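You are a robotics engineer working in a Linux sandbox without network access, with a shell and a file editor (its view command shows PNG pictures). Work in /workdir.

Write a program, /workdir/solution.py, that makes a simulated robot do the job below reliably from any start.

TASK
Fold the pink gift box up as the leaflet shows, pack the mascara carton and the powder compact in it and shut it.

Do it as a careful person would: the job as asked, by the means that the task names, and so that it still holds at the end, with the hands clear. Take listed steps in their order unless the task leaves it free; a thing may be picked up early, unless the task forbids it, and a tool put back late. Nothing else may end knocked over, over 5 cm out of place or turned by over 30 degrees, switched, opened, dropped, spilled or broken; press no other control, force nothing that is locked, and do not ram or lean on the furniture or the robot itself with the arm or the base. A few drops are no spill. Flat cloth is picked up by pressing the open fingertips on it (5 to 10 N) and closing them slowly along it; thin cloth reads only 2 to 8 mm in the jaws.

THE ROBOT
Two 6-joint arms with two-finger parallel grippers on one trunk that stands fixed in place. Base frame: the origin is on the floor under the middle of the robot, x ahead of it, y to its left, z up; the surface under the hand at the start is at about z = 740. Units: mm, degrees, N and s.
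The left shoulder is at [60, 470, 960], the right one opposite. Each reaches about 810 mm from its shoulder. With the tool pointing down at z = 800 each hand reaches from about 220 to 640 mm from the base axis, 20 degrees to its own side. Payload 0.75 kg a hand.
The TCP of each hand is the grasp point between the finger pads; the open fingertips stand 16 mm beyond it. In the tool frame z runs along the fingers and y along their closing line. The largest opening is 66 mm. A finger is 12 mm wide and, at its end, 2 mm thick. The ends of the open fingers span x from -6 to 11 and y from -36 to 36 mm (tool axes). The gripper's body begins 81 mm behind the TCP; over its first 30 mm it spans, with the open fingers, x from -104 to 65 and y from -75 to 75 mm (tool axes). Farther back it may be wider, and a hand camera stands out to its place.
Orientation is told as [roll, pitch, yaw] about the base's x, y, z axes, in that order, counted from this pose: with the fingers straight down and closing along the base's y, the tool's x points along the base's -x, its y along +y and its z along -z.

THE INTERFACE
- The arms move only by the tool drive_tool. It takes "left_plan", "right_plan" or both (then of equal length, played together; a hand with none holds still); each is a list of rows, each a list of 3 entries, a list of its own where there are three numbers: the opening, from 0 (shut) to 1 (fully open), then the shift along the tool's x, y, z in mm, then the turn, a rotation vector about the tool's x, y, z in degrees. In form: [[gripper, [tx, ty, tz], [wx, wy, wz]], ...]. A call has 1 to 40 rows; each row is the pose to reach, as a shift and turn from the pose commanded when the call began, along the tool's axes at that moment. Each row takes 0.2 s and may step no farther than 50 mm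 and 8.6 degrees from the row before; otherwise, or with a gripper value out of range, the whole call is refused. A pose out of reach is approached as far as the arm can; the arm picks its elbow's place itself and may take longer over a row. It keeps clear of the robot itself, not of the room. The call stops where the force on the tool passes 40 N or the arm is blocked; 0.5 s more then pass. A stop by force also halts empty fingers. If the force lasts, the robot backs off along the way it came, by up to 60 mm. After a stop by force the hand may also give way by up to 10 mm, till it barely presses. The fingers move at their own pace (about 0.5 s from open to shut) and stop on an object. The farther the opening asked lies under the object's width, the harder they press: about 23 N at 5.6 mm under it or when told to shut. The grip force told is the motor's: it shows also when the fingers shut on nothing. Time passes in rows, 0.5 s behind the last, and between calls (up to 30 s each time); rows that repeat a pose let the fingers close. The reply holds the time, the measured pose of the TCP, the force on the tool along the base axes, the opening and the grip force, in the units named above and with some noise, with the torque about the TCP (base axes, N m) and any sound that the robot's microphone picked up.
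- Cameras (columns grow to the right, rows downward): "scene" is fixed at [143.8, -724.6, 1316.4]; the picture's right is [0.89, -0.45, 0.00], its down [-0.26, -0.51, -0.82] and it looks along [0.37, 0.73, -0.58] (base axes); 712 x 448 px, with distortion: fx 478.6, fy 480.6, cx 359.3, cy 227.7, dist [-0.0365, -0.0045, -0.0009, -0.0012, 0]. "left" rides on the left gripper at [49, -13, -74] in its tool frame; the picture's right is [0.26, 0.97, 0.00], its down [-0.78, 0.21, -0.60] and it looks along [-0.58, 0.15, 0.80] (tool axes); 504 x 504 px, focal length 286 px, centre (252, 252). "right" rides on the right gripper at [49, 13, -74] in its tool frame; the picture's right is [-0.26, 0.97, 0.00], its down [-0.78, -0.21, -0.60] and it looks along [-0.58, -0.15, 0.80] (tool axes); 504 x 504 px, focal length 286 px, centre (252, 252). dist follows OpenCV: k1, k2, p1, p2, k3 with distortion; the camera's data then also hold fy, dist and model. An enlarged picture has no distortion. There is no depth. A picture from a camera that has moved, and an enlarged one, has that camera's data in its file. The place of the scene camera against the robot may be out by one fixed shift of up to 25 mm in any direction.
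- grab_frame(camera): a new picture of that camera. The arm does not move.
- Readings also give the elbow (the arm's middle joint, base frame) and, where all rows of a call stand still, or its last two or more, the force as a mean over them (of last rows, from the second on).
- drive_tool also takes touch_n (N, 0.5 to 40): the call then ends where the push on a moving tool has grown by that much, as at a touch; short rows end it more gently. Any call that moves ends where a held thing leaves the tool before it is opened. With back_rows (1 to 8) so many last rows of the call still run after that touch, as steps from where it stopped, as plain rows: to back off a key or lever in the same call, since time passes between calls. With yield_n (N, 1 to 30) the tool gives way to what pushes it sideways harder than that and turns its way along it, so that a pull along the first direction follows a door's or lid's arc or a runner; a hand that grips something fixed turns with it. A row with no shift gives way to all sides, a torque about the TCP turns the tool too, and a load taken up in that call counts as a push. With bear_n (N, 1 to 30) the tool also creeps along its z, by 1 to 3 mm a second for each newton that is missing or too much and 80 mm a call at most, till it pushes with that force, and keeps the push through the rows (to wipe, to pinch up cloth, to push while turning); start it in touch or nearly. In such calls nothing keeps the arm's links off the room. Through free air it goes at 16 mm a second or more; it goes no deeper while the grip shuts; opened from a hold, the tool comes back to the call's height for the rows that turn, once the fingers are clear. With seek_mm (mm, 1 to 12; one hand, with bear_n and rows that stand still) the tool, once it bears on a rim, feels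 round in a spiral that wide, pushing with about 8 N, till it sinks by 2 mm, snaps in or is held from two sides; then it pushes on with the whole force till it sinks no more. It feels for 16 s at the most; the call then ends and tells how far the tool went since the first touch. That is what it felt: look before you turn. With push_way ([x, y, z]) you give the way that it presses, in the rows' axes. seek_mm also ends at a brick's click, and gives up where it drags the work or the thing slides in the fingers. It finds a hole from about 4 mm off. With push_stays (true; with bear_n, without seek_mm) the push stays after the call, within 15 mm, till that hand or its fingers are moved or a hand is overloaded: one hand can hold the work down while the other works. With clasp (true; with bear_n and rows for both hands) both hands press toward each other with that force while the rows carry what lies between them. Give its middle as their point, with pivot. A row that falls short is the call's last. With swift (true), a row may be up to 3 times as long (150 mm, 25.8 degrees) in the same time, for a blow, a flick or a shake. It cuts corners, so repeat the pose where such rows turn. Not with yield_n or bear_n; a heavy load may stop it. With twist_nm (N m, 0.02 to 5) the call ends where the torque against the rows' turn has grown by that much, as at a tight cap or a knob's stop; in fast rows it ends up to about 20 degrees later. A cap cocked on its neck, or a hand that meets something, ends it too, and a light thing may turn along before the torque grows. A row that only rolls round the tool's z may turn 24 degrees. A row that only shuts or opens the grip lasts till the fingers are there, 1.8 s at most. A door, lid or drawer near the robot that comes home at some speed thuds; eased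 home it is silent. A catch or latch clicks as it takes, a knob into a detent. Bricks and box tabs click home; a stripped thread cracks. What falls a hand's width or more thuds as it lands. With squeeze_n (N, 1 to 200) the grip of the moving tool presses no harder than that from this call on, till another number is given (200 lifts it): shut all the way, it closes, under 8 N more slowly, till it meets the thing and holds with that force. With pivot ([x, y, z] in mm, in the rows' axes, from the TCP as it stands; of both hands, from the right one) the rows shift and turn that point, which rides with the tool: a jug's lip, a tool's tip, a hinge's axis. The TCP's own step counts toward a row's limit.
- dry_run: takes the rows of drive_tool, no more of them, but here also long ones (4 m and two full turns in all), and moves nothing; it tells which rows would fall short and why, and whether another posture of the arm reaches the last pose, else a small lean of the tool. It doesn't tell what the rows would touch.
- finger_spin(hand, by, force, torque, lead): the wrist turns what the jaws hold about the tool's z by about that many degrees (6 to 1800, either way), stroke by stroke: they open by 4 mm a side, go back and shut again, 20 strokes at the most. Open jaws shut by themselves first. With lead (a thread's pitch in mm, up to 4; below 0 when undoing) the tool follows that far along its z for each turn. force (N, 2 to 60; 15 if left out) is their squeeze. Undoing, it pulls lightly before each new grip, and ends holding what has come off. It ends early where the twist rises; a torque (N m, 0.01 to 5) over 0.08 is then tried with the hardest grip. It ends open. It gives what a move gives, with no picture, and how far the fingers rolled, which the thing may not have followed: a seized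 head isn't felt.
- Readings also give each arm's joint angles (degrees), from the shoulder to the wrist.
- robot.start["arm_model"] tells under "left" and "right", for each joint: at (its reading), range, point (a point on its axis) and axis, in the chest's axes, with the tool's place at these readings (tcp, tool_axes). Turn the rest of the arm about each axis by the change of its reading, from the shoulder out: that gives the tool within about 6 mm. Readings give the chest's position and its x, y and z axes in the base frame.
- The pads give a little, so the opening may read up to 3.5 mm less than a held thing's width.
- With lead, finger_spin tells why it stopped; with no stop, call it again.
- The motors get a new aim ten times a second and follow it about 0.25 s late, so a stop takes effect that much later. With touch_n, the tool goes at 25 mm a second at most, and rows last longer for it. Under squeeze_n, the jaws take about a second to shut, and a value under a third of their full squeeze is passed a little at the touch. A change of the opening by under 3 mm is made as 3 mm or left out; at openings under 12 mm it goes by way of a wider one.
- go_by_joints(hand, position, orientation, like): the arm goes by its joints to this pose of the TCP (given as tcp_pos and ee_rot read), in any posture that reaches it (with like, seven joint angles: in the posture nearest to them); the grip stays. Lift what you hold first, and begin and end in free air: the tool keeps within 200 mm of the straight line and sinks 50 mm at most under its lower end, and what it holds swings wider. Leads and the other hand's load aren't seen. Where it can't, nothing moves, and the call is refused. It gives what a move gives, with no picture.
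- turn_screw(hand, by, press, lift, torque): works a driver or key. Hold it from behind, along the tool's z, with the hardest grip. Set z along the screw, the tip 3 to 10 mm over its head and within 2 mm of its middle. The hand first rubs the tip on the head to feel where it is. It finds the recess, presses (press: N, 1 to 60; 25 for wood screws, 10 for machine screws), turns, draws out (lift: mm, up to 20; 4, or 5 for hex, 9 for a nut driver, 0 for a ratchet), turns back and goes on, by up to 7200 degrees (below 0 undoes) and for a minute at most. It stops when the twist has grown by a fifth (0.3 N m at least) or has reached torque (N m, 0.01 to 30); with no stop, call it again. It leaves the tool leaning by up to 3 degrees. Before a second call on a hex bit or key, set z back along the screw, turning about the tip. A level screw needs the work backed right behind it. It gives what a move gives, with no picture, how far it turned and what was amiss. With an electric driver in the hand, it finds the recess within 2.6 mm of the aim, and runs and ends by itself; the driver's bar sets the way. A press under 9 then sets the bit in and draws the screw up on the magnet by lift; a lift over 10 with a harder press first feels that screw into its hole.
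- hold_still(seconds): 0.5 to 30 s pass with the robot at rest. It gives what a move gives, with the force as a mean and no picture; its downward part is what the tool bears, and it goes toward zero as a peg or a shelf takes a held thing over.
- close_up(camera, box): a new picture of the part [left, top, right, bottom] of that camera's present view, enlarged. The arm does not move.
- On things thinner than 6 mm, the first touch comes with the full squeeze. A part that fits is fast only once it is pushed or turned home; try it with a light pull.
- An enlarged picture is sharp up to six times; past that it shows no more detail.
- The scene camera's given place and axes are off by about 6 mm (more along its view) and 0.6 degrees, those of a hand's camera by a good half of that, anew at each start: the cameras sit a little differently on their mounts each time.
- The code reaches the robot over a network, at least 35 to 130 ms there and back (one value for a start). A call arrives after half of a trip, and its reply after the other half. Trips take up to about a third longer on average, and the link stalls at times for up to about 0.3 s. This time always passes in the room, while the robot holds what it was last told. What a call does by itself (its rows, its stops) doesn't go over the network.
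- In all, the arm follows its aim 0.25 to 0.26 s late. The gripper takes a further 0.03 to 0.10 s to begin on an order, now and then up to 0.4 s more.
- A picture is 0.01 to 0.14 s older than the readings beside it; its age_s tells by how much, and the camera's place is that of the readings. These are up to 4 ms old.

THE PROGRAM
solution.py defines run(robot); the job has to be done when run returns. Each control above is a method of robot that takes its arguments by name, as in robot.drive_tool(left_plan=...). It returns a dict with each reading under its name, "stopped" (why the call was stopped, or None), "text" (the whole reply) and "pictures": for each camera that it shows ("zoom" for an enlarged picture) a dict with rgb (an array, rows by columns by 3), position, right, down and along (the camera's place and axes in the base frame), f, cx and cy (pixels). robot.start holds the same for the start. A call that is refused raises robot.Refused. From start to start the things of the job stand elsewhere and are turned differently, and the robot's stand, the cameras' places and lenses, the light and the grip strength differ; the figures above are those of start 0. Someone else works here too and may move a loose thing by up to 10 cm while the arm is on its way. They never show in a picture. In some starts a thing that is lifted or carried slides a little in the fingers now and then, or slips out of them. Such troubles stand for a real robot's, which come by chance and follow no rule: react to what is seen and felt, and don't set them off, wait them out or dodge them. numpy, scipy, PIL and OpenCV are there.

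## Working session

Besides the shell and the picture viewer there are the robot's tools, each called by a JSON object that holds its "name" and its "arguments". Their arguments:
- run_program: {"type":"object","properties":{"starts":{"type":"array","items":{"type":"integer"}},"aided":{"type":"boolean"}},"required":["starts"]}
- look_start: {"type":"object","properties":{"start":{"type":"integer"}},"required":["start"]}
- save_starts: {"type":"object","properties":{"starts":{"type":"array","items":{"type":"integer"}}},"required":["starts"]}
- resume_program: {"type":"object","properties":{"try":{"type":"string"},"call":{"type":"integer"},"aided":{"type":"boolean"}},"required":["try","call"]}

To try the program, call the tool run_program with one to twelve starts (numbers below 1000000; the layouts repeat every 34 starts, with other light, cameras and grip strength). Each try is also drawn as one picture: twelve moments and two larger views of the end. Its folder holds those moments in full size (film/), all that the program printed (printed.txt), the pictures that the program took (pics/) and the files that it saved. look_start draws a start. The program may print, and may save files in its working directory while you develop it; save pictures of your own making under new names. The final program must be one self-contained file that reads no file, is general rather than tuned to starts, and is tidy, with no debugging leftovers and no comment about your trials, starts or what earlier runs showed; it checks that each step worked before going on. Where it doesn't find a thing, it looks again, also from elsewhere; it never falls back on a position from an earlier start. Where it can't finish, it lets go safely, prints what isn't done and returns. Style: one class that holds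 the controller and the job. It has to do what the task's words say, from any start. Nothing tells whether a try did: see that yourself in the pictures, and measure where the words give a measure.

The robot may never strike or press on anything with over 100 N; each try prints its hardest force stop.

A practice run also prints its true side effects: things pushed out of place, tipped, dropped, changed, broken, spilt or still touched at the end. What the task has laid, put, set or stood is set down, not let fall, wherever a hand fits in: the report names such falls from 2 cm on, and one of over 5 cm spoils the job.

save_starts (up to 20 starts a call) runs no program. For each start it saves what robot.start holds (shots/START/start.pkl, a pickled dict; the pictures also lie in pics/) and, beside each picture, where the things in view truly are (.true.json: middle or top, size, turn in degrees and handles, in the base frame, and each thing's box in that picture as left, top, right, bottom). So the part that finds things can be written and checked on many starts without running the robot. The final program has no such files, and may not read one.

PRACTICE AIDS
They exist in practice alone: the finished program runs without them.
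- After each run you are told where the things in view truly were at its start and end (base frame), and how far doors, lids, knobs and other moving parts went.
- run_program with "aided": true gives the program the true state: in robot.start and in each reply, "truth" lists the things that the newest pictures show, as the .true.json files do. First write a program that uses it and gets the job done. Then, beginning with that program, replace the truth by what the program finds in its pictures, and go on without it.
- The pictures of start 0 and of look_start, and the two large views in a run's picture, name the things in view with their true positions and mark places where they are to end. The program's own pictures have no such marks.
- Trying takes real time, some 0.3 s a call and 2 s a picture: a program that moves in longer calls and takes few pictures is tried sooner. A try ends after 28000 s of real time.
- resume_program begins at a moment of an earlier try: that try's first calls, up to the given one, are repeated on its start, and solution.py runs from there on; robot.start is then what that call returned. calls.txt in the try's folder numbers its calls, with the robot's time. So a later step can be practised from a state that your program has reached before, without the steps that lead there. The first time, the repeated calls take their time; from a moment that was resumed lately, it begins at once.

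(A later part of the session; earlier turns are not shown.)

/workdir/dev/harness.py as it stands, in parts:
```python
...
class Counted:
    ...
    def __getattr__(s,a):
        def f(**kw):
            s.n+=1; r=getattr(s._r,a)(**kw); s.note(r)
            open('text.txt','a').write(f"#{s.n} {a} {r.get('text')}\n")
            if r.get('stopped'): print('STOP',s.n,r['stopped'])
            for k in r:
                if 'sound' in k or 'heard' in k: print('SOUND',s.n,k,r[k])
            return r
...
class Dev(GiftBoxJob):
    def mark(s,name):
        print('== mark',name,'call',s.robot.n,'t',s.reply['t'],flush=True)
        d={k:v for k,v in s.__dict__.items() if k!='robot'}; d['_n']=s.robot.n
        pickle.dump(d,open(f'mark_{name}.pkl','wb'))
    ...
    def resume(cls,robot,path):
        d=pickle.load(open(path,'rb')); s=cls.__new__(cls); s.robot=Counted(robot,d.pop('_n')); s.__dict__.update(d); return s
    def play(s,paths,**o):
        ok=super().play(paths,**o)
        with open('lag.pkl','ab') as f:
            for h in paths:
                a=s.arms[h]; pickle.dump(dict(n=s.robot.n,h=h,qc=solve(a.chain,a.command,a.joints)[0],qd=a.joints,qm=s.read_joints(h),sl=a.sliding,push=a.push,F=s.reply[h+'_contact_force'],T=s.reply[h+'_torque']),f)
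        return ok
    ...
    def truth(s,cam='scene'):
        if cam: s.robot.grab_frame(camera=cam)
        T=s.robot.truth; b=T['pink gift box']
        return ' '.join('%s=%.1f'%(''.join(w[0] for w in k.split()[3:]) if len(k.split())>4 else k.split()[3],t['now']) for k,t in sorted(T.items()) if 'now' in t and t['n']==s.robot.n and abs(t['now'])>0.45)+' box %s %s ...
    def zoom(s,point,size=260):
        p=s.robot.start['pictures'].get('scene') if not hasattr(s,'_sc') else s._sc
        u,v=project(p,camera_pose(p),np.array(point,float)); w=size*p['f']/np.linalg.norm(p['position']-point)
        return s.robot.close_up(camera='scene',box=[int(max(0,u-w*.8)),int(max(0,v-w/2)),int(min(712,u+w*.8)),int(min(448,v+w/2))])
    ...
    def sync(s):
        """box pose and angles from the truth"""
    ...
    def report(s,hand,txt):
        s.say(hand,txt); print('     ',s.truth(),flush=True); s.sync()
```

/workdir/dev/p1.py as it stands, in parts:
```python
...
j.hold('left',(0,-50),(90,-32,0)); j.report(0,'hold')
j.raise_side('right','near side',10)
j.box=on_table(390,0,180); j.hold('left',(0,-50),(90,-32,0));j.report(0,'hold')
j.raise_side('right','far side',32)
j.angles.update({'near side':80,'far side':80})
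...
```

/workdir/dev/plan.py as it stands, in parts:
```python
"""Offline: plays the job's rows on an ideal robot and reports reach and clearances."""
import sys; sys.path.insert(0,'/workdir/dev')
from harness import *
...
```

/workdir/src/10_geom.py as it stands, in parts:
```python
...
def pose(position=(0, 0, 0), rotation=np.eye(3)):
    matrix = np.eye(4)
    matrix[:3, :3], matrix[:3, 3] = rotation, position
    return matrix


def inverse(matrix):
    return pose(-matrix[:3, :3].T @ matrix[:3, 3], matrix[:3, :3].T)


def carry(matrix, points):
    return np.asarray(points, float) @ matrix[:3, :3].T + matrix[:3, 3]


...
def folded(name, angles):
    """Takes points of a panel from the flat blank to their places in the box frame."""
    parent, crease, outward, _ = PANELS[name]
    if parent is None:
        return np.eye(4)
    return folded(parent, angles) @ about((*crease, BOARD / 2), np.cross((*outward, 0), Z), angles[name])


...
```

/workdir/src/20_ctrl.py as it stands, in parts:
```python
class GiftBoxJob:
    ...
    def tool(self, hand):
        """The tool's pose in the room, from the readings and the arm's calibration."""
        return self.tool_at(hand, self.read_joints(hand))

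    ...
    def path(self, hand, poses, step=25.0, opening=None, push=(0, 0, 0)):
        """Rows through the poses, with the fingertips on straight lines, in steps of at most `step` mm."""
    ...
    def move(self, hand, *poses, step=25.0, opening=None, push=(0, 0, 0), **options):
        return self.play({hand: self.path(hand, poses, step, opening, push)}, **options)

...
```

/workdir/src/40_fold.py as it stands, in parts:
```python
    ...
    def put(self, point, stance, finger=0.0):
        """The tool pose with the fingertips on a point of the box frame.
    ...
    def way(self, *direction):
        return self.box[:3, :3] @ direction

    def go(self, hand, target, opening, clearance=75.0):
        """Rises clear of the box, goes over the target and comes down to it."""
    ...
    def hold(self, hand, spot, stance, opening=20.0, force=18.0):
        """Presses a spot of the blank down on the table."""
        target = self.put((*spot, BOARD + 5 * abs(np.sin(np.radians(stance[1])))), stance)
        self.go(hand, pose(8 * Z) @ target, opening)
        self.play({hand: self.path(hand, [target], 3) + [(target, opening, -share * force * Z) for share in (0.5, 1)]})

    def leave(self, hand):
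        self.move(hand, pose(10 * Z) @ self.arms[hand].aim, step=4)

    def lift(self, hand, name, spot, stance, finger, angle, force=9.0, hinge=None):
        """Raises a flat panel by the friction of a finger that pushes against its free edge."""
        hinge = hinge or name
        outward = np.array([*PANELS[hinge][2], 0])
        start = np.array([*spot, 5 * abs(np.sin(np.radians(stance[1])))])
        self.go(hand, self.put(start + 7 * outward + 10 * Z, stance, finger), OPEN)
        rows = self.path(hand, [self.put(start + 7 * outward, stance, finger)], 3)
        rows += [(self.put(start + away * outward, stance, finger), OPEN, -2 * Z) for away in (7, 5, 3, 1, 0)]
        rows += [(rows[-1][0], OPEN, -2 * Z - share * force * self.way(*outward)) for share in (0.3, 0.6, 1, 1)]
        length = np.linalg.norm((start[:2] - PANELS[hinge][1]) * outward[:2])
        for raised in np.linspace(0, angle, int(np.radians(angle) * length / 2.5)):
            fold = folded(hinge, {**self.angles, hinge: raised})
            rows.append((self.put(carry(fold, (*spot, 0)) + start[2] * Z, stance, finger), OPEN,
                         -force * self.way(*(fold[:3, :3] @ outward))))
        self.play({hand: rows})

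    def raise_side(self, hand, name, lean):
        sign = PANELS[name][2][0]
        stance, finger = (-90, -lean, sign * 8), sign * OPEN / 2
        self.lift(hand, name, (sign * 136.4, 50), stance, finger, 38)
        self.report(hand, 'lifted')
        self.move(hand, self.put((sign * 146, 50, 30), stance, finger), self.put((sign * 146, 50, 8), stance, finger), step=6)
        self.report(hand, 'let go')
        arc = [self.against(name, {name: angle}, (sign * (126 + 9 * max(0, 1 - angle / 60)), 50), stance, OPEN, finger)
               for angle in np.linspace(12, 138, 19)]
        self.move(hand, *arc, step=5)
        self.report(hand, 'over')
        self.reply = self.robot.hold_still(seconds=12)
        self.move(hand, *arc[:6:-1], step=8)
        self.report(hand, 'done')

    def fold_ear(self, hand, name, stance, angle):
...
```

{"name": "resume_program", "arguments": {"try": "007_start31", "call": 25, "aided": true}}

```text
start 31: the program ran to its end; ended at 69 s after 27 calls; force stops 0; side effects: giftbox is still touched; picture: runs/016_start31/film.png
truly, at the start (base frame, mm): pink gift box middle [386.0, -6.0, 741.0], turned -179.0 degrees; mascara carton middle [551.0, 197.0, 749.0], turned 11.0 degrees; pink gift box inside top [386.0, -8.0, 743.0], turned -179.0 degrees; powder compact middle [409.0, 224.0, 749.0], turned 161.0 degrees; pink gift box inner wall middle [383.0, 149.0, 741.0], turned to -0.0 degrees (shut 90.0, open 0.0); pink gift box wall top middle [383.0, 119.0, 741.0], turned to -0.0 degrees (shut 90.0, open 0.0); pink gift box front wall middle [384.0, 88.0, 741.0], turned to -0.0 degrees (shut 90.0, open 0.0); pink gift box back wall middle [388.0, -100.0, 741.0], turned to -0.0 degrees (shut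 90.0, open 0.0); pink gift box right side middle [277.0, -8.0, 741.0], turned to -0.0 degrees (shut 90.0, open 0.0); pink gift box right back ear middle [279.0, -101.0, 741.0], turned to 0.0 degrees (shut 90.0, open 0.0); pink gift box right front ear middle [275.0, 84.0, 741.0], turned to -0.0 degrees (shut 90.0, open 0.0); pink gift box left front ear middle [493.0, 89.0, 741.0], turned to -0.0 degrees (shut 90.0, open 0.0); pink gift box lid middle [390.0, -189.0, 741.0], turned to -0.0 degrees (shut 90.0, open 0.0); pink gift box left side middle [495.0, -4.0, 741.0], turned to -0.0 degrees (shut 90.0, open 0.0); pink gift box left back ear middle [497.0, -96.0, 741.0], turned to 0.0 degrees (shut 90.0, open 0.0); pink gift box right lid wing middle [292.0, -194.0, 741.0], turned to 0.0 degrees (shut 90.0, open 0.0)
truly, at the end (base frame, mm): pink gift box middle [384.0, -6.0, 741.0], turned -180.0 degrees; mascara carton middle [551.0, 197.0, 749.0], turned 11.0 degrees; pink gift box inside top [384.0, -8.0, 743.0], turned -180.0 degrees; powder compact middle [409.0, 224.0, 749.0], turned 161.0 degrees; pink gift box front wall middle [384.0, 88.0, 742.0], turned to 0.0 degrees (shut 90.0, open 0.0); pink gift box left back ear middle [493.0, -99.0, 742.0], turned to 0.0 degrees (shut 90.0, open 0.0); pink gift box wall top middle [384.0, 119.0, 742.0], turned to -0.0 degrees (shut 90.0, open 0.0); pink gift box left side middle [493.0, -6.0, 741.0], turned to -0.0 degrees (shut 90.0, open 0.0); pink gift box inner wall middle [384.0, 150.0, 742.0], turned to -0.0 degrees (shut 90.0, open 0.0); pink gift box right front ear middle [275.0, 86.0, 742.0], turned to 0.0 degrees (shut 90.0, open 0.0); pink gift box left front ear middle [493.0, 87.0, 741.0],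 turned to 0.0 degrees (shut 90.0, open 0.0); pink gift box right side middle [275.0, -6.0, 742.0], turned to 0.0 degrees (shut 90.0, open 0.0); pink gift box back wall middle [384.0, -100.0, 741.0], turned to -0.0 degrees (shut 90.0, open 0.0); pink gift box left lid wing middle [481.0, -192.0, 742.0], turned to 0.0 degrees (shut 90.0, open 0.0); pink gift box lid middle [384.0, -189.0, 741.0], turned to -0.0 degrees (shut 90.0, open 0.0); pink gift box right back ear middle [275.0, -99.0, 742.0], turned to 0.0 degrees (shut 90.0, open 0.0)
truly, parts that move: pink gift box inner wall turns from 90 (shut) to 0 (open) degrees: -0 at the start, -0 to -0 on the way, -0 at the end; pink gift box wall top turns from 90 (shut) to 0 (open) degrees: -0 at the start, -0 to -0 on the way, -0 at the end; pink gift box front wall turns from 90 (shut) to 0 (open) degrees: -0 at the start, -0 to -0 on the way, 0 at the end; pink gift box back wall turns from 90 (shut) to 0 (open) degrees: -0 at the start, -0 to -0 on the way, -0 at the end; pink gift box right side turns from 90 (shut) to 0 (open) degrees: -0 at the start, -0 to -0 on the way, 0 at the end; pink gift box right back ear turns from 90 (shut) to 0 (open) degrees: 0 at the start, 0 to 0 on the way, 0 at the end; pink gift box right front ear turns from 90 (shut) to 0 (open) degrees: -0 at the start, -0 to -0 on the way, 0 at the end; pink gift box left front ear turns from 90 (shut) to 0 (open) degrees: -0 at the start, -0 to -0 on the way, 0 at the end
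30 left hold tip [  0.2 -48.9   4.8] err [ 0.2  1.1 -0.8] F [-5.5  5.6 19.9] w 19.5
       box [386.0, -6.0, 741.0] -179.0 tilt 0
== mark h call 31 t 49.6
TRY 27 8 2 9
34 right above tip [-143.6   49.4   13.1] err [-0.2 -0.6  0.8] F [10.6  6.5  2.9] w 65.9
35 right down tip [-144.5   48.7    5.9] err [-1.1 -1.3  3.6] F [6.1 4.2 3.1] w 65.9
36 right 7 tip [-143.5   49.     2. ] err [-0.1 -1.  -0.3] F [-2.2 -1.3  5.3] w 65.9
37 right 5 tip [-141.5   50.6    2.2] err [-0.1  0.6 -0.1] F [-12.7  -7.7  -3.5] w 65.9
38 right 3 tip [-139.1   51.9    2.1] err [ 0.3  1.9 -0.1] F [-10.3  -6.5  -3.3] w 65.9
39 right 1 tip [-137.7   52.2    2.2] err [-0.3  2.2 -0. ] F [-12.5  -8.   -3.4] w 65.9
40 right 0 tip [-137.7   52.2    2.2] err [-1.3  2.2 -0.1] F [-12.7  -7.3  -3.3] w 65.9
41 right 0.3 tip [-136.8   52.1    2.3] err [-0.4  2.1  0. ] F [-9.4 -2.9  5.4] w 65.9
42 right 0.6 tip [-136.7   52.1    2.3] err [-0.3  2.1  0.1] F [-14.3  -2.8   7.6] w 65.9
43 right 1 tip [-136.4   52.1    2.4] err [0.  2.1 0.2] F [-5.2  2.   4.6] w 65.9
45 right a0 tip [-136.    51.8    3.3] err [0.4 1.8 1.1] F [-17.1  -3.7  -4.4] w 65.9
46 right a2 tip [-135.    52.7    5.2] err [1.4 2.7 1. ] F [-20.9  -5.4  -3.8] w 65.9
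47 right a4 tip [-134.5   53.2    4.8] err [ 1.9  3.2 -1.3] F [-11.   -1.   -3.8] w 65.9
48 right a7 tip [-134.6   53.1    5.4] err [ 1.6  3.1 -3.5] F [-15.6  -3.5  -6.2] w 65.9
49 right a10 tip [-134.2   53.3    6.4] err [ 1.7  3.3 -5.4] F [-17.2  -4.4  -5.5] w 65.9
50 right a15 tip [-133.3   54.    10.8] err [ 1.7  4.  -5.8] F [-17.1  -4.9  -6. ] w 65.9
ls=8.9 box [384.0, -6.0, 741.0] -180.0 tilt 0
```

```bash
cd /workdir; python3 - <<'E'
s=open('src/40_fold.py').read()
a=s.index("    def lift(self"); b=s.index("    def raise_side(")
s=s[:a]+'''    def finger_at(self, hand, stance, finger):
        """Where in the box frame the place is that `put` would have set on its point."""
        return carry(inverse(self.box) @ self.tool(hand) @ inverse(self.put((0, 0, 0), stance, finger)) @ self.box,
                     (0, 0, 0))

    def lift(self, hand, hinge, spot, stance, finger, angle, force=10.0):
        """Raises a flat panel by the friction of a finger that pushes against its free edge."""
        outward, crease = (np.array([*PANELS[hinge][k], 0]) for k in (2, 1))
        edge, sole = np.array([*spot, 0]), 5 * abs(np.sin(np.radians(stance[1]))) * Z
        length = (edge - crease) @ outward
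        at = lambda point: self.put(point + sole, stance, finger)
        self.go(hand, at(edge + 7 * outward + 10 * Z), OPEN)
        rows = self.path(hand, [at(edge + 7 * outward)], 3)
        self.play({hand: rows + [(rows[-1][0], OPEN, -share * 5 * Z) for share in (0.5, 1)]})
        rows = [(at(edge + away * outward), OPEN, -5 * Z - (7 - away) * 0.5 * self.way(*outward)) for away in (5, 3, 1, 0)]
        self.play({hand: rows + [(at(edge), OPEN, -5 * Z - share * force * self.way(*outward)) for share in (0.7, 1)]})
        print('   edge', self.finger_at(hand, stance, finger) - sole - edge)
        rows = [(at(edge), OPEN, -2 * Z - force * self.way(*outward))]
        for raised in np.linspace(0, angle, int(np.radians(angle) * length / 2.5)):
            fold = folded(hinge, {**self.angles, hinge: raised})
            rows.append((at(carry(fold, edge)), OPEN, -force * self.way(*(fold[:3, :3] @ outward))))
        self.play({hand: rows})
        arm = self.finger_at(hand, stance, finger) - sole - crease - BOARD / 2 * Z
        print('   lifted', np.hypot(arm @ outward, arm[2]) - length, np.degrees(np.arctan2(arm[2], arm @ outward)))

'''+s[b:]
s=s.replace("stance, finger, 38)","stance, finger, 55)").replace("self.put((sign * 146, 50, 30), stance, finger), self.put((sign * 146, 50, 8), stance, finger)","self.put((sign * 130, 50, 45), stance, finger), self.put((sign * 146, 50, 30), stance, finger), self.put((sign * 146, 50, 8), stance, finger)")
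open('src/40_fold.py','w').write(s)
s=open('dev/harness.py').read()
s=s.replace("if r.get('stopped'): print('STOP',s.n,r['stopped'])","if r.get('stopped'): print('STOP',s.n,r['stopped']); assert 'force' not in r['stopped']")
open('dev/harness.py','w').write(s)
E
cat > solution.py <<'E'
import sys; sys.path.insert(0,'/workdir/dev')
from harness import *
def run(robot):
    j=Dev.resume(robot,'/workdir/runs/016_start31/mark_h.pkl')
    def drag(d):
        a=j.arms['left']; j.move('left',pose(d*X)@a.aim,push=-10*Z+8*np.sign(d)*X,step=4); j.report('left','drag')
        j.move('left',pose(6*Z)@a.aim,step=3)
        t=j.put((0,-50,5.6),(90,-32,0))
        j.move('left',pose(6*Z)@t,step=4); j.play({'left':j.path('left',[t],3)+[(t,20,-9*Z),(t,20,-18*Z)]}); j.report('left','hold')
    j.raise_side('right','far side',27); j.mark('far'); assert j.angles['far side']>50
    drag(28)
    j.raise_side('right','near side',10); j.mark('near'); assert j.angles['near side']>50
    for n in('far','near'): j.fold_ear('right',n+' back ear',(-90,-22,0),140)
    j.mark('back'); j.zoom(j.box[:3,3])
    j.go('right',j.put((0,120,90),(-90,-22,0)),0)
    j.leave('left'); j.go('left',j.put((0,-120,90),(90,-22,0)),0)
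    j.report('left','free')
    j.hold('right',(0,30),(-90,-18,0),opening=0);j.report('right','hold')
    for n in('far','near'): j.fold_ear('left',n+' front ear',(90,-25,0),140)
    j.go('left',j.put((0,-170,90),(90,-22,0)),0)
    j.zoom(j.box[:3,3]); j.mark('ears')
E
```

```text
(no output)
```

{"name": "resume_program", "arguments": {"try": "016_start31", "call": 31, "aided": true}}

```text
start 31: the program crashed; ended at 91 s after 14 calls; force stops 0; side effects: giftbox is still touched; picture: runs/017_start31/film.png
truly, at the start (base frame, mm): pink gift box middle [386.0, -6.0, 741.0], turned -179.0 degrees; mascara carton middle [551.0, 197.0, 749.0], turned 11.0 degrees; pink gift box inside top [386.0, -8.0, 743.0], turned -179.0 degrees; powder compact middle [409.0, 224.0, 749.0], turned 161.0 degrees; pink gift box inner wall middle [383.0, 149.0, 741.0], turned to -0.0 degrees (shut 90.0, open 0.0); pink gift box wall top middle [383.0, 119.0, 741.0], turned to -0.0 degrees (shut 90.0, open 0.0); pink gift box front wall middle [384.0, 88.0, 741.0], turned to -0.0 degrees (shut 90.0, open 0.0); pink gift box back wall middle [388.0, -100.0, 741.0], turned to -0.0 degrees (shut 90.0, open 0.0); pink gift box right side middle [277.0, -8.0, 741.0], turned to -0.0 degrees (shut 90.0, open 0.0); pink gift box right back ear middle [279.0, -101.0, 741.0], turned to 0.0 degrees (shut 90.0, open 0.0); pink gift box right front ear middle [275.0, 84.0, 741.0], turned to -0.0 degrees (shut 90.0, open 0.0); pink gift box left front ear middle [493.0, 89.0, 741.0], turned to -0.0 degrees (shut 90.0, open 0.0); pink gift box lid middle [390.0, -189.0, 741.0], turned to -0.0 degrees (shut 90.0, open 0.0); pink gift box left side middle [495.0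, -4.0, 741.0], turned to -0.0 degrees (shut 90.0, open 0.0); pink gift box left back ear middle [497.0, -96.0, 741.0], turned to 0.0 degrees (shut 90.0, open 0.0); pink gift box right lid wing middle [292.0, -194.0, 741.0], turned to 0.0 degrees (shut 90.0, open 0.0)
truly, at the end (base frame, mm): pink gift box middle [383.0, -6.0, 741.0], turned 180.0 degrees; mascara carton middle [551.0, 197.0, 749.0], turned 11.0 degrees; pink gift box inside top [383.0, -8.0, 743.0], turned 180.0 degrees; powder compact middle [409.0, 224.0, 749.0], turned 161.0 degrees; pink gift box front wall middle [384.0, 88.0, 742.0], turned to 0.0 degrees (shut 90.0, open 0.0); pink gift box wall top middle [384.0, 119.0, 742.0], turned to -0.0 degrees (shut 90.0, open 0.0); pink gift box left back ear middle [491.0, -99.0, 742.0], turned to 0.0 degrees (shut 90.0, open 0.0); pink gift box left side middle [492.0, -7.0, 741.0], turned to 0.0 degrees (shut 90.0, open 0.0); pink gift box inner wall middle [384.0, 150.0, 742.0], turned to -0.0 degrees (shut 90.0, open 0.0); pink gift box back wall middle [382.0, -100.0, 741.0], turned to -0.0 degrees (shut 90.0, open 0.0); pink gift box right front ear middle [275.0, 87.0, 742.0], turned to 0.0 degrees (shut 90.0, open 0.0); pink gift box left front ear middle [493.0, 86.0, 742.0], turned to 0.0 degrees (shut 90.0, open 0.0); pink gift box right side middle [274.0, -5.0, 742.0], turned to 0.0 degrees (shut 90.0, open 0.0); pink gift box left lid wing middle [479.0, -193.0, 742.0], turned to 0.0 degrees (shut 90.0, open 0.0); pink gift box lid middle [382.0, -189.0, 741.0], turned to -0.0 degrees (shut 90.0, open 0.0); pink gift box right back ear middle [273.0, -98.0, 742.0], turned to 0.0 degrees (shut 90.0, open 0.0)
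truly, parts that move: pink gift box inner wall turns from 90 (shut) to 0 (open) degrees: -0 at the start, -0 to -0 on the way, -0 at the end; pink gift box wall top turns from 90 (shut) to 0 (open) degrees: -0 at the start, -0 to -0 on the way, -0 at the end; pink gift box front wall turns from 90 (shut) to 0 (open) degrees: -0 at the start, -0 to -0 on the way, 0 at the end; pink gift box back wall turns from 90 (shut) to 0 (open) degrees: -0 at the start, -0 to -0 on the way, -0 at the end; pink gift box right side turns from 90 (shut) to 0 (open) degrees: -0 at the start, -0 to -0 on the way, 0 at the end; pink gift box right back ear turns from 90 (shut) to 0 (open) degrees: 0 at the start, 0 to 0 on the way, 0 at the end; pink gift box right front ear turns from 90 (shut) to 0 (open) degrees: -0 at the start, -0 to -0 on the way, 0 at the end; pink gift box left front ear turns from 90 (shut) to 0 (open) degrees: -0 at the start, -0 to -0 on the way, 0 at the end
   edge [ 3.2 -1.7  0.1]
   lifted -23.33649037165713 52.80432911369998
37 right lifted tip [-68.1  53.9  34.1] err [ 13.4   1.8 -17.9] F [-11.3  -8.7  -3.7] w 65.9
       box [383.0, -6.0, 741.0] 180.0 tilt 0
39 right let go tip [-114.    52.8   13.8] err [-0.6  0.8  1.7] F [10.   7.2  2.9] w 65.9
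       box [383.0, -6.0, 741.0] 180.0 tilt 0
41 right over tip [-18.7  52.1  38.5] err [-0.8 -0.   0.7] F [-7.9 -6.5 -3.8] w 65.9
       box [383.0, -6.0, 741.0] 180.0 tilt 0
44 right done tip [-74.3  53.1  41.8] err [ 0.4  1.1 -0.3] F [8.9 6.5 2.7] w 65.9
       box [383.0, -6.0, 741.0] 180.0 tilt 0
== mark far call 45 t 91.0
Traceback (most recent call last):
  File "solution.py", line 10, in run
    j.raise_side('right','far side',27); j.mark('far'); assert j.angles['far side']>50
                                                               ^^^^^^^^^^^^^^^^^^^^^^^
AssertionError
```

```bash
cd /workdir; python3 - <<'E'
s=open('src/40_fold.py').read()
old=s[s.index("        self.play({hand: rows})\n        arm = self.finger_at"):s.index("    def raise_side(")]
s=s.replace(old,'''        for k in range(0, len(rows), 2):
            self.play({hand: rows[k:k+2]})
            arm = self.finger_at(hand, stance, finger) - sole - crease - BOARD / 2 * Z
            print('   lifted %.1f %.1f' % (np.hypot(arm @ outward, arm[2]) - length, np.degrees(np.arctan2(arm[2], arm @ outward))), self.way(1,1,1)*self.reply[hand+'_contact_force'], self.truth())

''')
open('src/40_fold.py','w').write(s)
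E
```

```text
(no output)
```

{"name": "resume_program", "arguments": {"try": "016_start31", "call": 31, "aided": true}}

```text
start 31: the program crashed; ended at 97 s after 35 calls; force stops 0; side effects: giftbox is still touched; picture: runs/018_start31/film.png
truly, at the start (base frame, mm): pink gift box middle [386.0, -6.0, 741.0], turned -179.0 degrees; mascara carton middle [551.0, 197.0, 749.0], turned 11.0 degrees; pink gift box inside top [386.0, -8.0, 743.0], turned -179.0 degrees; powder compact middle [409.0, 224.0, 749.0], turned 161.0 degrees; pink gift box inner wall middle [383.0, 149.0, 741.0], turned to -0.0 degrees (shut 90.0, open 0.0); pink gift box wall top middle [383.0, 119.0, 741.0], turned to -0.0 degrees (shut 90.0, open 0.0); pink gift box front wall middle [384.0, 88.0, 741.0], turned to -0.0 degrees (shut 90.0, open 0.0); pink gift box back wall middle [388.0, -100.0, 741.0], turned to -0.0 degrees (shut 90.0, open 0.0); pink gift box right side middle [277.0, -8.0, 741.0], turned to -0.0 degrees (shut 90.0, open 0.0); pink gift box right back ear middle [279.0, -101.0, 741.0], turned to 0.0 degrees (shut 90.0, open 0.0); pink gift box right front ear middle [275.0, 84.0, 741.0], turned to -0.0 degrees (shut 90.0, open 0.0); pink gift box left front ear middle [493.0, 89.0, 741.0], turned to -0.0 degrees (shut 90.0, open 0.0); pink gift box lid middle [390.0, -189.0, 741.0], turned to -0.0 degrees (shut 90.0, open 0.0); pink gift box left side middle [495.0, -4.0, 741.0], turned to -0.0 degrees (shut 90.0, open 0.0); pink gift box left back ear middle [497.0, -96.0, 741.0], turned to 0.0 degrees (shut 90.0, open 0.0); pink gift box right lid wing middle [292.0, -194.0, 741.0], turned to 0.0 degrees (shut 90.0, open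 0.0)
truly, at the end (base frame, mm): pink gift box middle [383.0, -6.0, 741.0], turned 180.0 degrees; mascara carton middle [551.0, 197.0, 749.0], turned 11.0 degrees; pink gift box inside top [383.0, -8.0, 743.0], turned 180.0 degrees; powder compact middle [409.0, 224.0, 749.0], turned 161.0 degrees; pink gift box front wall middle [384.0, 88.0, 742.0], turned to 0.0 degrees (shut 90.0, open 0.0); pink gift box wall top middle [384.0, 119.0, 742.0], turned to -0.0 degrees (shut 90.0, open 0.0); pink gift box left back ear middle [492.0, -99.0, 742.0], turned to 0.0 degrees (shut 90.0, open 0.0); pink gift box left side middle [492.0, -6.0, 741.0], turned to 0.0 degrees (shut 90.0, open 0.0); pink gift box inner wall middle [384.0, 150.0, 742.0], turned to -0.0 degrees (shut 90.0, open 0.0); pink gift box back wall middle [383.0, -100.0, 741.0], turned to -0.0 degrees (shut 90.0, open 0.0); pink gift box right front ear middle [275.0, 87.0, 742.0], turned to 0.0 degrees (shut 90.0, open 0.0); pink gift box left front ear middle [493.0, 86.0, 742.0], turned to 0.0 degrees (shut 90.0, open 0.0); pink gift box right side middle [274.0, -6.0, 742.0], turned to 0.0 degrees (shut 90.0, open 0.0); pink gift box left lid wing middle [480.0, -192.0, 742.0], turned to 0.0 degrees (shut 90.0, open 0.0); pink gift box lid middle [383.0, -189.0, 741.0], turned to 0.0 degrees (shut 90.0, open 0.0); pink gift box right back ear middle [274.0, -98.0, 742.0], turned to 0.0 degrees (shut 90.0, open 0.0)
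truly, parts that move: pink gift box inner wall turns from 90 (shut) to 0 (open) degrees: -0 at the start, -0 to -0 on the way, -0 at the end; pink gift box wall top turns from 90 (shut) to 0 (open) degrees: -0 at the start, -0 to -0 on the way, -0 at the end; pink gift box front wall turns from 90 (shut) to 0 (open) degrees: -0 at the start, -0 to -0 on the way, 0 at the end; pink gift box back wall turns from 90 (shut) to 0 (open) degrees: -0 at the start, -0 to -0 on the way, -0 at the end; pink gift box right side turns from 90 (shut) to 0 (open) degrees: -0 at the start, -0 to -0 on the way, 0 at the end; pink gift box right back ear turns from 90 (shut) to 0 (open) degrees: 0 at the start, 0 to 0 on the way, 0 at the end; pink gift box right front ear turns from 90 (shut) to 0 (open) degrees: -0 at the start, -0 to -0 on the way, 0 at the end; pink gift box left front ear turns from 90 (shut) to 0 (open) degrees: -0 at the start, -0 to -0 on the way, 0 at the end
   edge [ 2.8 -1.2  0.1]
   lifted -3.5 -0.1 [-6.7 -0.5 -4.2]  box [383.0, -6.0, 741.0] 180.0 tilt 0
   lifted -16.1 2.1 [-8.4 -6.3 -3.2]  box [383.0, -6.0, 741.0] 180.0 tilt 0
   lifted -18.2 2.5 [-10.7  -8.1  -4.4]  box [383.0, -6.0, 741.0] 180.0 tilt 0
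   lifted -19.6 4.6 [-10.1  -8.6  -5.1]  box [383.0, -6.0, 741.0] 180.0 tilt 0
   lifted -21.6 8.9 [-6.1 -4.3 -4.2]  box [383.0, -6.0, 741.0] 180.0 tilt 0
   lifted -20.6 17.3 [-10.8  -8.1  -5.2]  box [383.0, -6.0, 741.0] 180.0 tilt 0
   lifted -20.0 25.1 [-10.6  -7.1  -5. ]  box [383.0, -6.0, 741.0] 180.0 tilt 0
   lifted -21.8 30.3 [-10.7  -9.   -3.8]  box [383.0, -6.0, 741.0] 180.0 tilt 0
   lifted -22.8 38.7 [-10.8  -8.   -3.4]  box [383.0, -6.0, 741.0] 180.0 tilt 0
   lifted -22.4 46.2 [-11.3  -7.6  -3.5]  box [383.0, -6.0, 741.0] 180.0 tilt 0
   lifted -23.2 52.9 [-11.8  -7.4  -3.1]  box [383.0, -6.0, 741.0] 180.0 tilt 0
58 right lifted tip [-68.1  54.3  34.3] err [ 13.4   2.3 -17.7] F [-12.1  -7.1  -3.1] w 65.9
       box [383.0, -6.0, 741.0] 180.0 tilt 0
60 right let go tip [-114.3   52.6   13. ] err [-1.   0.5  0.9] F [10.7  7.   3.4] w 65.9
       box [383.0, -6.0, 741.0] 180.0 tilt 0
62 right over tip [-18.4  52.1  38.7] err [-0.5  0.   1. ] F [-7.9 -6.4 -3.8] w 65.9
       box [383.0, -6.0, 741.0] 180.0 tilt 0
65 right done tip [-73.7  53.5  42.3] err [1.  1.4 0.2] F [9.8 6.6 1.9] w 65.9
       box [383.0, -6.0, 741.0] 180.0 tilt 0
== mark far call 66 t 97.0
Traceback (most recent call last):
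  File "solution.py", line 10, in run
    j.raise_side('right','far side',27); j.mark('far'); assert j.angles['far side']>50
                                                               ^^^^^^^^^^^^^^^^^^^^^^^
AssertionError
```

```bash
cd /workdir; cat > solution.py <<'E'
import sys; sys.path.insert(0,'/workdir/dev')
from harness import *
def run(robot):
    j=Dev.resume(robot,'/workdir/runs/016_start31/mark_h.pkl')
    self=j; hand='right'; hinge='far side'; sign=-1; spot=(-136.4,50)
    a=j.arms['left']; j.play({'left':[(a.aim,20,-25*Z)]})
    for lean,tilt,down,force in ((25,4,3,8),(25,15,3,8),(30,25,3,8),(25,15,3,14),(25,15,3,4),(25,4,3,14)):
        print('TRY',lean,tilt,down,force)
        stance, finger = (-90, -lean, sign * tilt), sign * OPEN / 2
        outward, crease = (np.array([*PANELS[hinge][k], 0]) for k in (2, 1))
        edge, sole = np.array([*spot, 0]), 5 * abs(np.sin(np.radians(stance[1]))) * Z
        at = lambda point: self.put(point + sole, stance, finger)
        self.go(hand, at(edge + 7 * outward + 10 * Z), OPEN, 20)
        rows = self.path(hand, [at(edge + 7 * outward)], 3)
        self.play({hand: rows + [(rows[-1][0], OPEN, -share * down * Z) for share in (0.5, 1)]})
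        rows = [(at(edge + away * outward), OPEN, -down * Z - (7 - away) * 0.5 * self.way(*outward)) for away in (5, 3, 1, 0)]
        self.play({hand: rows + [(at(edge), OPEN, -down * Z - share * force * self.way(*outward)) for share in (0.7, 1)]})
        def show(t):
            j.robot.grab_frame(camera='scene'); j.sync(); p=self.finger_at(hand, stance, finger) - sole - edge
            print('  ',t,p,'panel %.1f'%(np.radians(j.angles[hinge])*54.9),np.array(j.reply[hand+'_contact_force'])*(-1,-1,1))
        show('edge'); e0=j.arms[hand].aim
        for z,d in ((0,down/2),(0,0),(2,0),(4,0),(7,0),(11,0)):
            self.play({hand:[(pose(z*Z)@e0,OPEN,-d*Z-force*self.way(*outward))]}); show(z)
        self.move(hand,pose(11*Z)@e0); self.move(hand, at(edge + 12 * outward+15*Z), step=5); show('off')
E
```

```text
(no output)
```

{"name": "resume_program", "arguments": {"try": "016_start31", "call": 31, "aided": true}}

```text
start 31: the program crashed; ended at 80 s after 44 calls; force stops 0; side effects: giftbox is still touched; picture: runs/019_start31/film.png
truly, at the start (base frame, mm): pink gift box middle [386.0, -6.0, 741.0], turned -179.0 degrees; mascara carton middle [551.0, 197.0, 749.0], turned 11.0 degrees; pink gift box inside top [386.0, -8.0, 743.0], turned -179.0 degrees; powder compact middle [409.0, 224.0, 749.0], turned 161.0 degrees; pink gift box inner wall middle [383.0, 149.0, 741.0], turned to -0.0 degrees (shut 90.0, open 0.0); pink gift box wall top middle [383.0, 119.0, 741.0], turned to -0.0 degrees (shut 90.0, open 0.0); pink gift box front wall middle [384.0, 88.0, 741.0], turned to -0.0 degrees (shut 90.0, open 0.0); pink gift box back wall middle [388.0, -100.0, 741.0], turned to -0.0 degrees (shut 90.0, open 0.0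); pink gift box right side middle [277.0, -8.0, 741.0], turned to -0.0 degrees (shut 90.0, open 0.0); pink gift box right back ear middle [279.0, -101.0, 741.0], turned to 0.0 degrees (shut 90.0, open 0.0); pink gift box right front ear middle [275.0, 84.0, 741.0], turned to -0.0 degrees (shut 90.0, open 0.0); pink gift box left front ear middle [493.0, 89.0, 741.0], turned to -0.0 degrees (shut 90.0, open 0.0); pink gift box lid middle [390.0, -189.0, 741.0], turned to -0.0 degrees (shut 90.0, open 0.0); pink gift box left side middle [495.0, -4.0, 741.0], turned to -0.0 degrees (shut 90.0, open 0.0); pink gift box left back ear middle [497.0, -96.0, 741.0], turned to 0.0 degrees (shut 90.0, open 0.0); pink gift box right lid wing middle [292.0, -194.0, 741.0], turned to 0.0 degrees (shut 90.0, open 0.0)
truly, at the end (base frame, mm): pink gift box middle [383.0, -6.0, 741.0], turned 180.0 degrees; mascara carton middle [551.0, 197.0, 749.0], turned 11.0 degrees; pink gift box inside top [383.0, -8.0, 743.0], turned 180.0 degrees; powder compact middle [409.0, 224.0, 749.0], turned 161.0 degrees; pink gift box front wall middle [383.0, 88.0, 742.0], turned to 0.0 degrees (shut 90.0, open 0.0); pink gift box left back ear middle [492.0, -99.0, 742.0], turned to 0.0 degrees (shut 90.0, open 0.0); pink gift box wall top middle [383.0, 119.0, 742.0], turned to -0.0 degrees (shut 90.0, open 0.0); pink gift box left side middle [492.0, -6.0, 741.0], turned to -0.0 degrees (shut 90.0, open 0.0); pink gift box inner wall middle [384.0, 150.0, 742.0], turned to -0.0 degrees (shut 90.0, open 0.0); pink gift box right front ear middle [274.0, 87.0, 742.0], turned to 0.0 degrees (shut 90.0, open 0.0); pink gift box left front ear middle [492.0, 86.0, 742.0], turned to 0.0 degrees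 (shut 90.0, open 0.0); pink gift box right side middle [274.0, -5.0, 742.0], turned to 0.0 degrees (shut 90.0, open 0.0); pink gift box left lid wing middle [480.0, -193.0, 742.0], turned to 0.0 degrees (shut 90.0, open 0.0); pink gift box back wall middle [383.0, -100.0, 741.0], turned to -0.0 degrees (shut 90.0, open 0.0); pink gift box lid middle [382.0, -189.0, 741.0], turned to 0.0 degrees (shut 90.0, open 0.0); pink gift box right back ear middle [274.0, -98.0, 742.0], turned to 0.0 degrees (shut 90.0, open 0.0)
truly, parts that move: pink gift box inner wall turns from 90 (shut) to 0 (open) degrees: -0 at the start, -0 to -0 on the way, -0 at the end; pink gift box wall top turns from 90 (shut) to 0 (open) degrees: -0 at the start, -0 to -0 on the way, -0 at the end; pink gift box front wall turns from 90 (shut) to 0 (open) degrees: -0 at the start, -0 to -0 on the way, 0 at the end; pink gift box back wall turns from 90 (shut) to 0 (open) degrees: -0 at the start, -0 to -0 on the way, -0 at the end; pink gift box right side turns from 90 (shut) to 0 (open) degrees: -0 at the start, -0 to -0 on the way, 0 at the end; pink gift box right back ear turns from 90 (shut) to 0 (open) degrees: 0 at the start, 0 to 0 on the way, 0 at the end; pink gift box right front ear turns from 90 (shut) to 0 (open) degrees: -0 at the start, -0 to -0 on the way, 0 at the end; pink gift box left front ear turns from 90 (shut) to 0 (open) degrees: -0 at the start, -0 to -0 on the way, 0 at the end
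TRY 25 4 3 8
   edge [ 0.3  1.3 -0.2] panel 0.0 [-1.9  5.1  5.4]
   0 [-0.8  1.1  0.5] panel 0.9 [-10.8  -1.3  -4.5]
   0 [-0.9  1.3  1.3] panel 1.3 [-11.3  -2.   -4.4]
   2 [-0.6  1.1  2.2] panel 2.3 [-12.7  -3.9  -5.6]
   4 [-0.3  1.3  4.8] panel 5.0 [-17.4  -7.2  -4.9]
   7 [-0.4  1.4  5.9] panel 6.3 [-16.   -6.5  -4.9]
   11 [0.6 2.6 8.6] panel 8.8 [-11.   -1.8  -4.4]
   off [-12.   -1.   15.4] panel -0.0 [11.2  7.1  2.2]
TRY 25 15 3 8
   edge [-0.6  0.7  0.2] panel -0.0 [-5.4  2.4  7.2]
   0 [-0.6  0.7  0.4] panel 0.3 [-7.5  0.5 -3.8]
   0 [-0.5  1.   2.1] panel 2.3 [-3.3  5.4 -3.8]
   2 [-0.6  1.   4. ] panel 3.9 [-20.7  -7.7  -4.6]
   4 [-0.4  1.1  5.1] panel 4.7 [-19.4  -7.7  -5.5]
   7 [-0.1  1.1  7.5] panel 7.2 [-18.9  -7.9  -4.1]
   11 [0.8 2.6 8.8] panel 8.5 [-5.8  1.2 -4.1]
   off [-12.9   0.5  16.5] panel -0.0 [14.6  9.   2.8]
TRY 30 25 3 8
Traceback (most recent call last):
  File "solution.py", line 13, in run
    self.go(hand, at(edge + 7 * outward + 10 * Z), OPEN, 20)
    ~~~~~~~^^^^^^^^^^^^^^^^^^^^^^^^^^^^^^^^^^^^^^^^^^^^^^^^^
  File "job", line 529, in go
  File "job", line 317, in swing
harness.GiftBoxJob.Stuck: the right hand can't reach [501. -70. 786.]
```

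```bash
cd /workdir; head -22 runs/019_start31/printed.txt
```

```text
TRY 25 4 3 8
   edge [ 0.3  1.3 -0.2] panel 0.0 [-1.9  5.1  5.4]
   0 [-0.8  1.1  0.5] panel 0.9 [-10.8  -1.3  -4.5]
   0 [-0.9  1.3  1.3] panel 1.3 [-11.3  -2.   -4.4]
   2 [-0.6  1.1  2.2] panel 2.3 [-12.7  -3.9  -5.6]
   4 [-0.3  1.3  4.8] panel 5.0 [-17.4  -7.2  -4.9]
   7 [-0.4  1.4  5.9] panel 6.3 [-16.   -6.5  -4.9]
   11 [0.6 2.6 8.6] panel 8.8 [-11.   -1.8  -4.4]
   off [-12.   -1.   15.4] panel -0.0 [11.2  7.1  2.2]
TRY 25 15 3 8
   edge [-0.6  0.7  0.2] panel -0.0 [-5.4  2.4  7.2]
   0 [-0.6  0.7  0.4] panel 0.3 [-7.5  0.5 -3.8]
   0 [-0.5  1.   2.1] panel 2.3 [-3.3  5.4 -3.8]
   2 [-0.6  1.   4. ] panel 3.9 [-20.7  -7.7  -4.6]
   4 [-0.4  1.1  5.1] panel 4.7 [-19.4  -7.7  -5.5]
   7 [-0.1  1.1  7.5] panel 7.2 [-18.9  -7.9  -4.1]
   11 [0.8 2.6 8.8] panel 8.5 [-5.8  1.2 -4.1]
   off [-12.9   0.5  16.5] panel -0.0 [14.6  9.   2.8]
TRY 30 25 3 8
Traceback (most recent call last):
```

```bash
cd /workdir; ls; ls src dev runs; wc -l src/*.py dev/*.py; cat solution.py
```

```text
dev
geo.py
mont.py
ov.py
pics
rect.py
runs
shots
solution.py
src
start0
dev:
__pycache__
a1.py
a2.py
a3.py
a4.py
a5.py
a6.py
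a7.py
a8.py
cal.pkl
clear.py
harness.py
kin.py
p1.py
plan.py
t1.py
t2.py
t3.py
t4.py
vis0.py

runs:
003_start11
004_start11
005_start11
005_start14
005_start31
006_start31
007_start31
008_start31
009_start31
010_start31
011_start31
012_start31
013_start31
014_start31
015_start31
016_start31
017_start31
018_start31
019_start31

src:
00_head.py
05_box.py
06_panels.py
10_geom.py
20_ctrl.py
30_calib.py
35_survey.py
40_fold.py
   27 src/00_head.py
   12 src/05_box.py
   19 src/06_panels.py
  137 src/10_geom.py
  136 src/20_ctrl.py
  126 src/30_calib.py
   37 src/35_survey.py
   97 src/40_fold.py
   12 dev/a1.py
   21 dev/a2.py
   16 dev/a3.py
   42 dev/a4.py
   31 dev/a5.py
   38 dev/a6.py
   33 dev/a7.py
   15 dev/a8.py
   25 dev/clear.py
   55 dev/harness.py
   41 dev/kin.py
   12 dev/p1.py
   34 dev/plan.py
   23 dev/t1.py
   16 dev/t2.py
   26 dev/t3.py
   27 dev/t4.py
   48 dev/vis0.py
 1106 total
import sys; sys.path.insert(0,'/workdir/dev')
from harness import *
def run(robot):
    j=Dev.resume(robot,'/workdir/runs/016_start31/mark_h.pkl')
    self=j; hand='right'; hinge='far side'; sign=-1; spot=(-136.4,50)
    a=j.arms['left']; j.play({'left':[(a.aim,20,-25*Z)]})
    for lean,tilt,down,force in ((25,4,3,8),(25,15,3,8),(30,25,3,8),(25,15,3,14),(25,15,3,4),(25,4,3,14)):
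        print('TRY',lean,tilt,down,force)
        stance, finger = (-90, -lean, sign * tilt), sign * OPEN / 2
        outward, crease = (np.array([*PANELS[hinge][k], 0]) for k in (2, 1))
        edge, sole = np.array([*spot, 0]), 5 * abs(np.sin(np.radians(stance[1]))) * Z
        at = lambda point: self.put(point + sole, stance, finger)
        self.go(hand, at(edge + 7 * outward + 10 * Z), OPEN, 20)
        rows = self.path(hand, [at(edge + 7 * outward)], 3)
        self.play({hand: rows + [(rows[-1][0], OPEN, -share * down * Z) for share in (0.5, 1)]})
        rows = [(at(edge + away * outward), OPEN, -down * Z - (7 - away) * 0.5 * self.way(*outward)) for away in (5, 3, 1, 0)]
        self.play({hand: rows + [(at(edge), OPEN, -down * Z - share * force * self.way(*outward)) for share in (0.7, 1)]})
        def show(t):
            j.robot.grab_frame(camera='scene'); j.sync(); p=self.finger_at(hand, stance, finger) - sole - edge
            print('  ',t,p,'panel %.1f'%(np.radians(j.angles[hinge])*54.9),np.array(j.reply[hand+'_contact_force'])*(-1,-1,1))
        show('edge'); e0=j.arms[hand].aim
        for z,d in ((0,down/2),(0,0),(2,0),(4,0),(7,0),(11,0)):
            self.play({hand:[(pose(z*Z)@e0,OPEN,-d*Z-force*self.way(*outward))]}); show(z)
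        self.move(hand,pose(11*Z)@e0); self.move(hand, at(edge + 12 * outward+15*Z), step=5); show('off')
```

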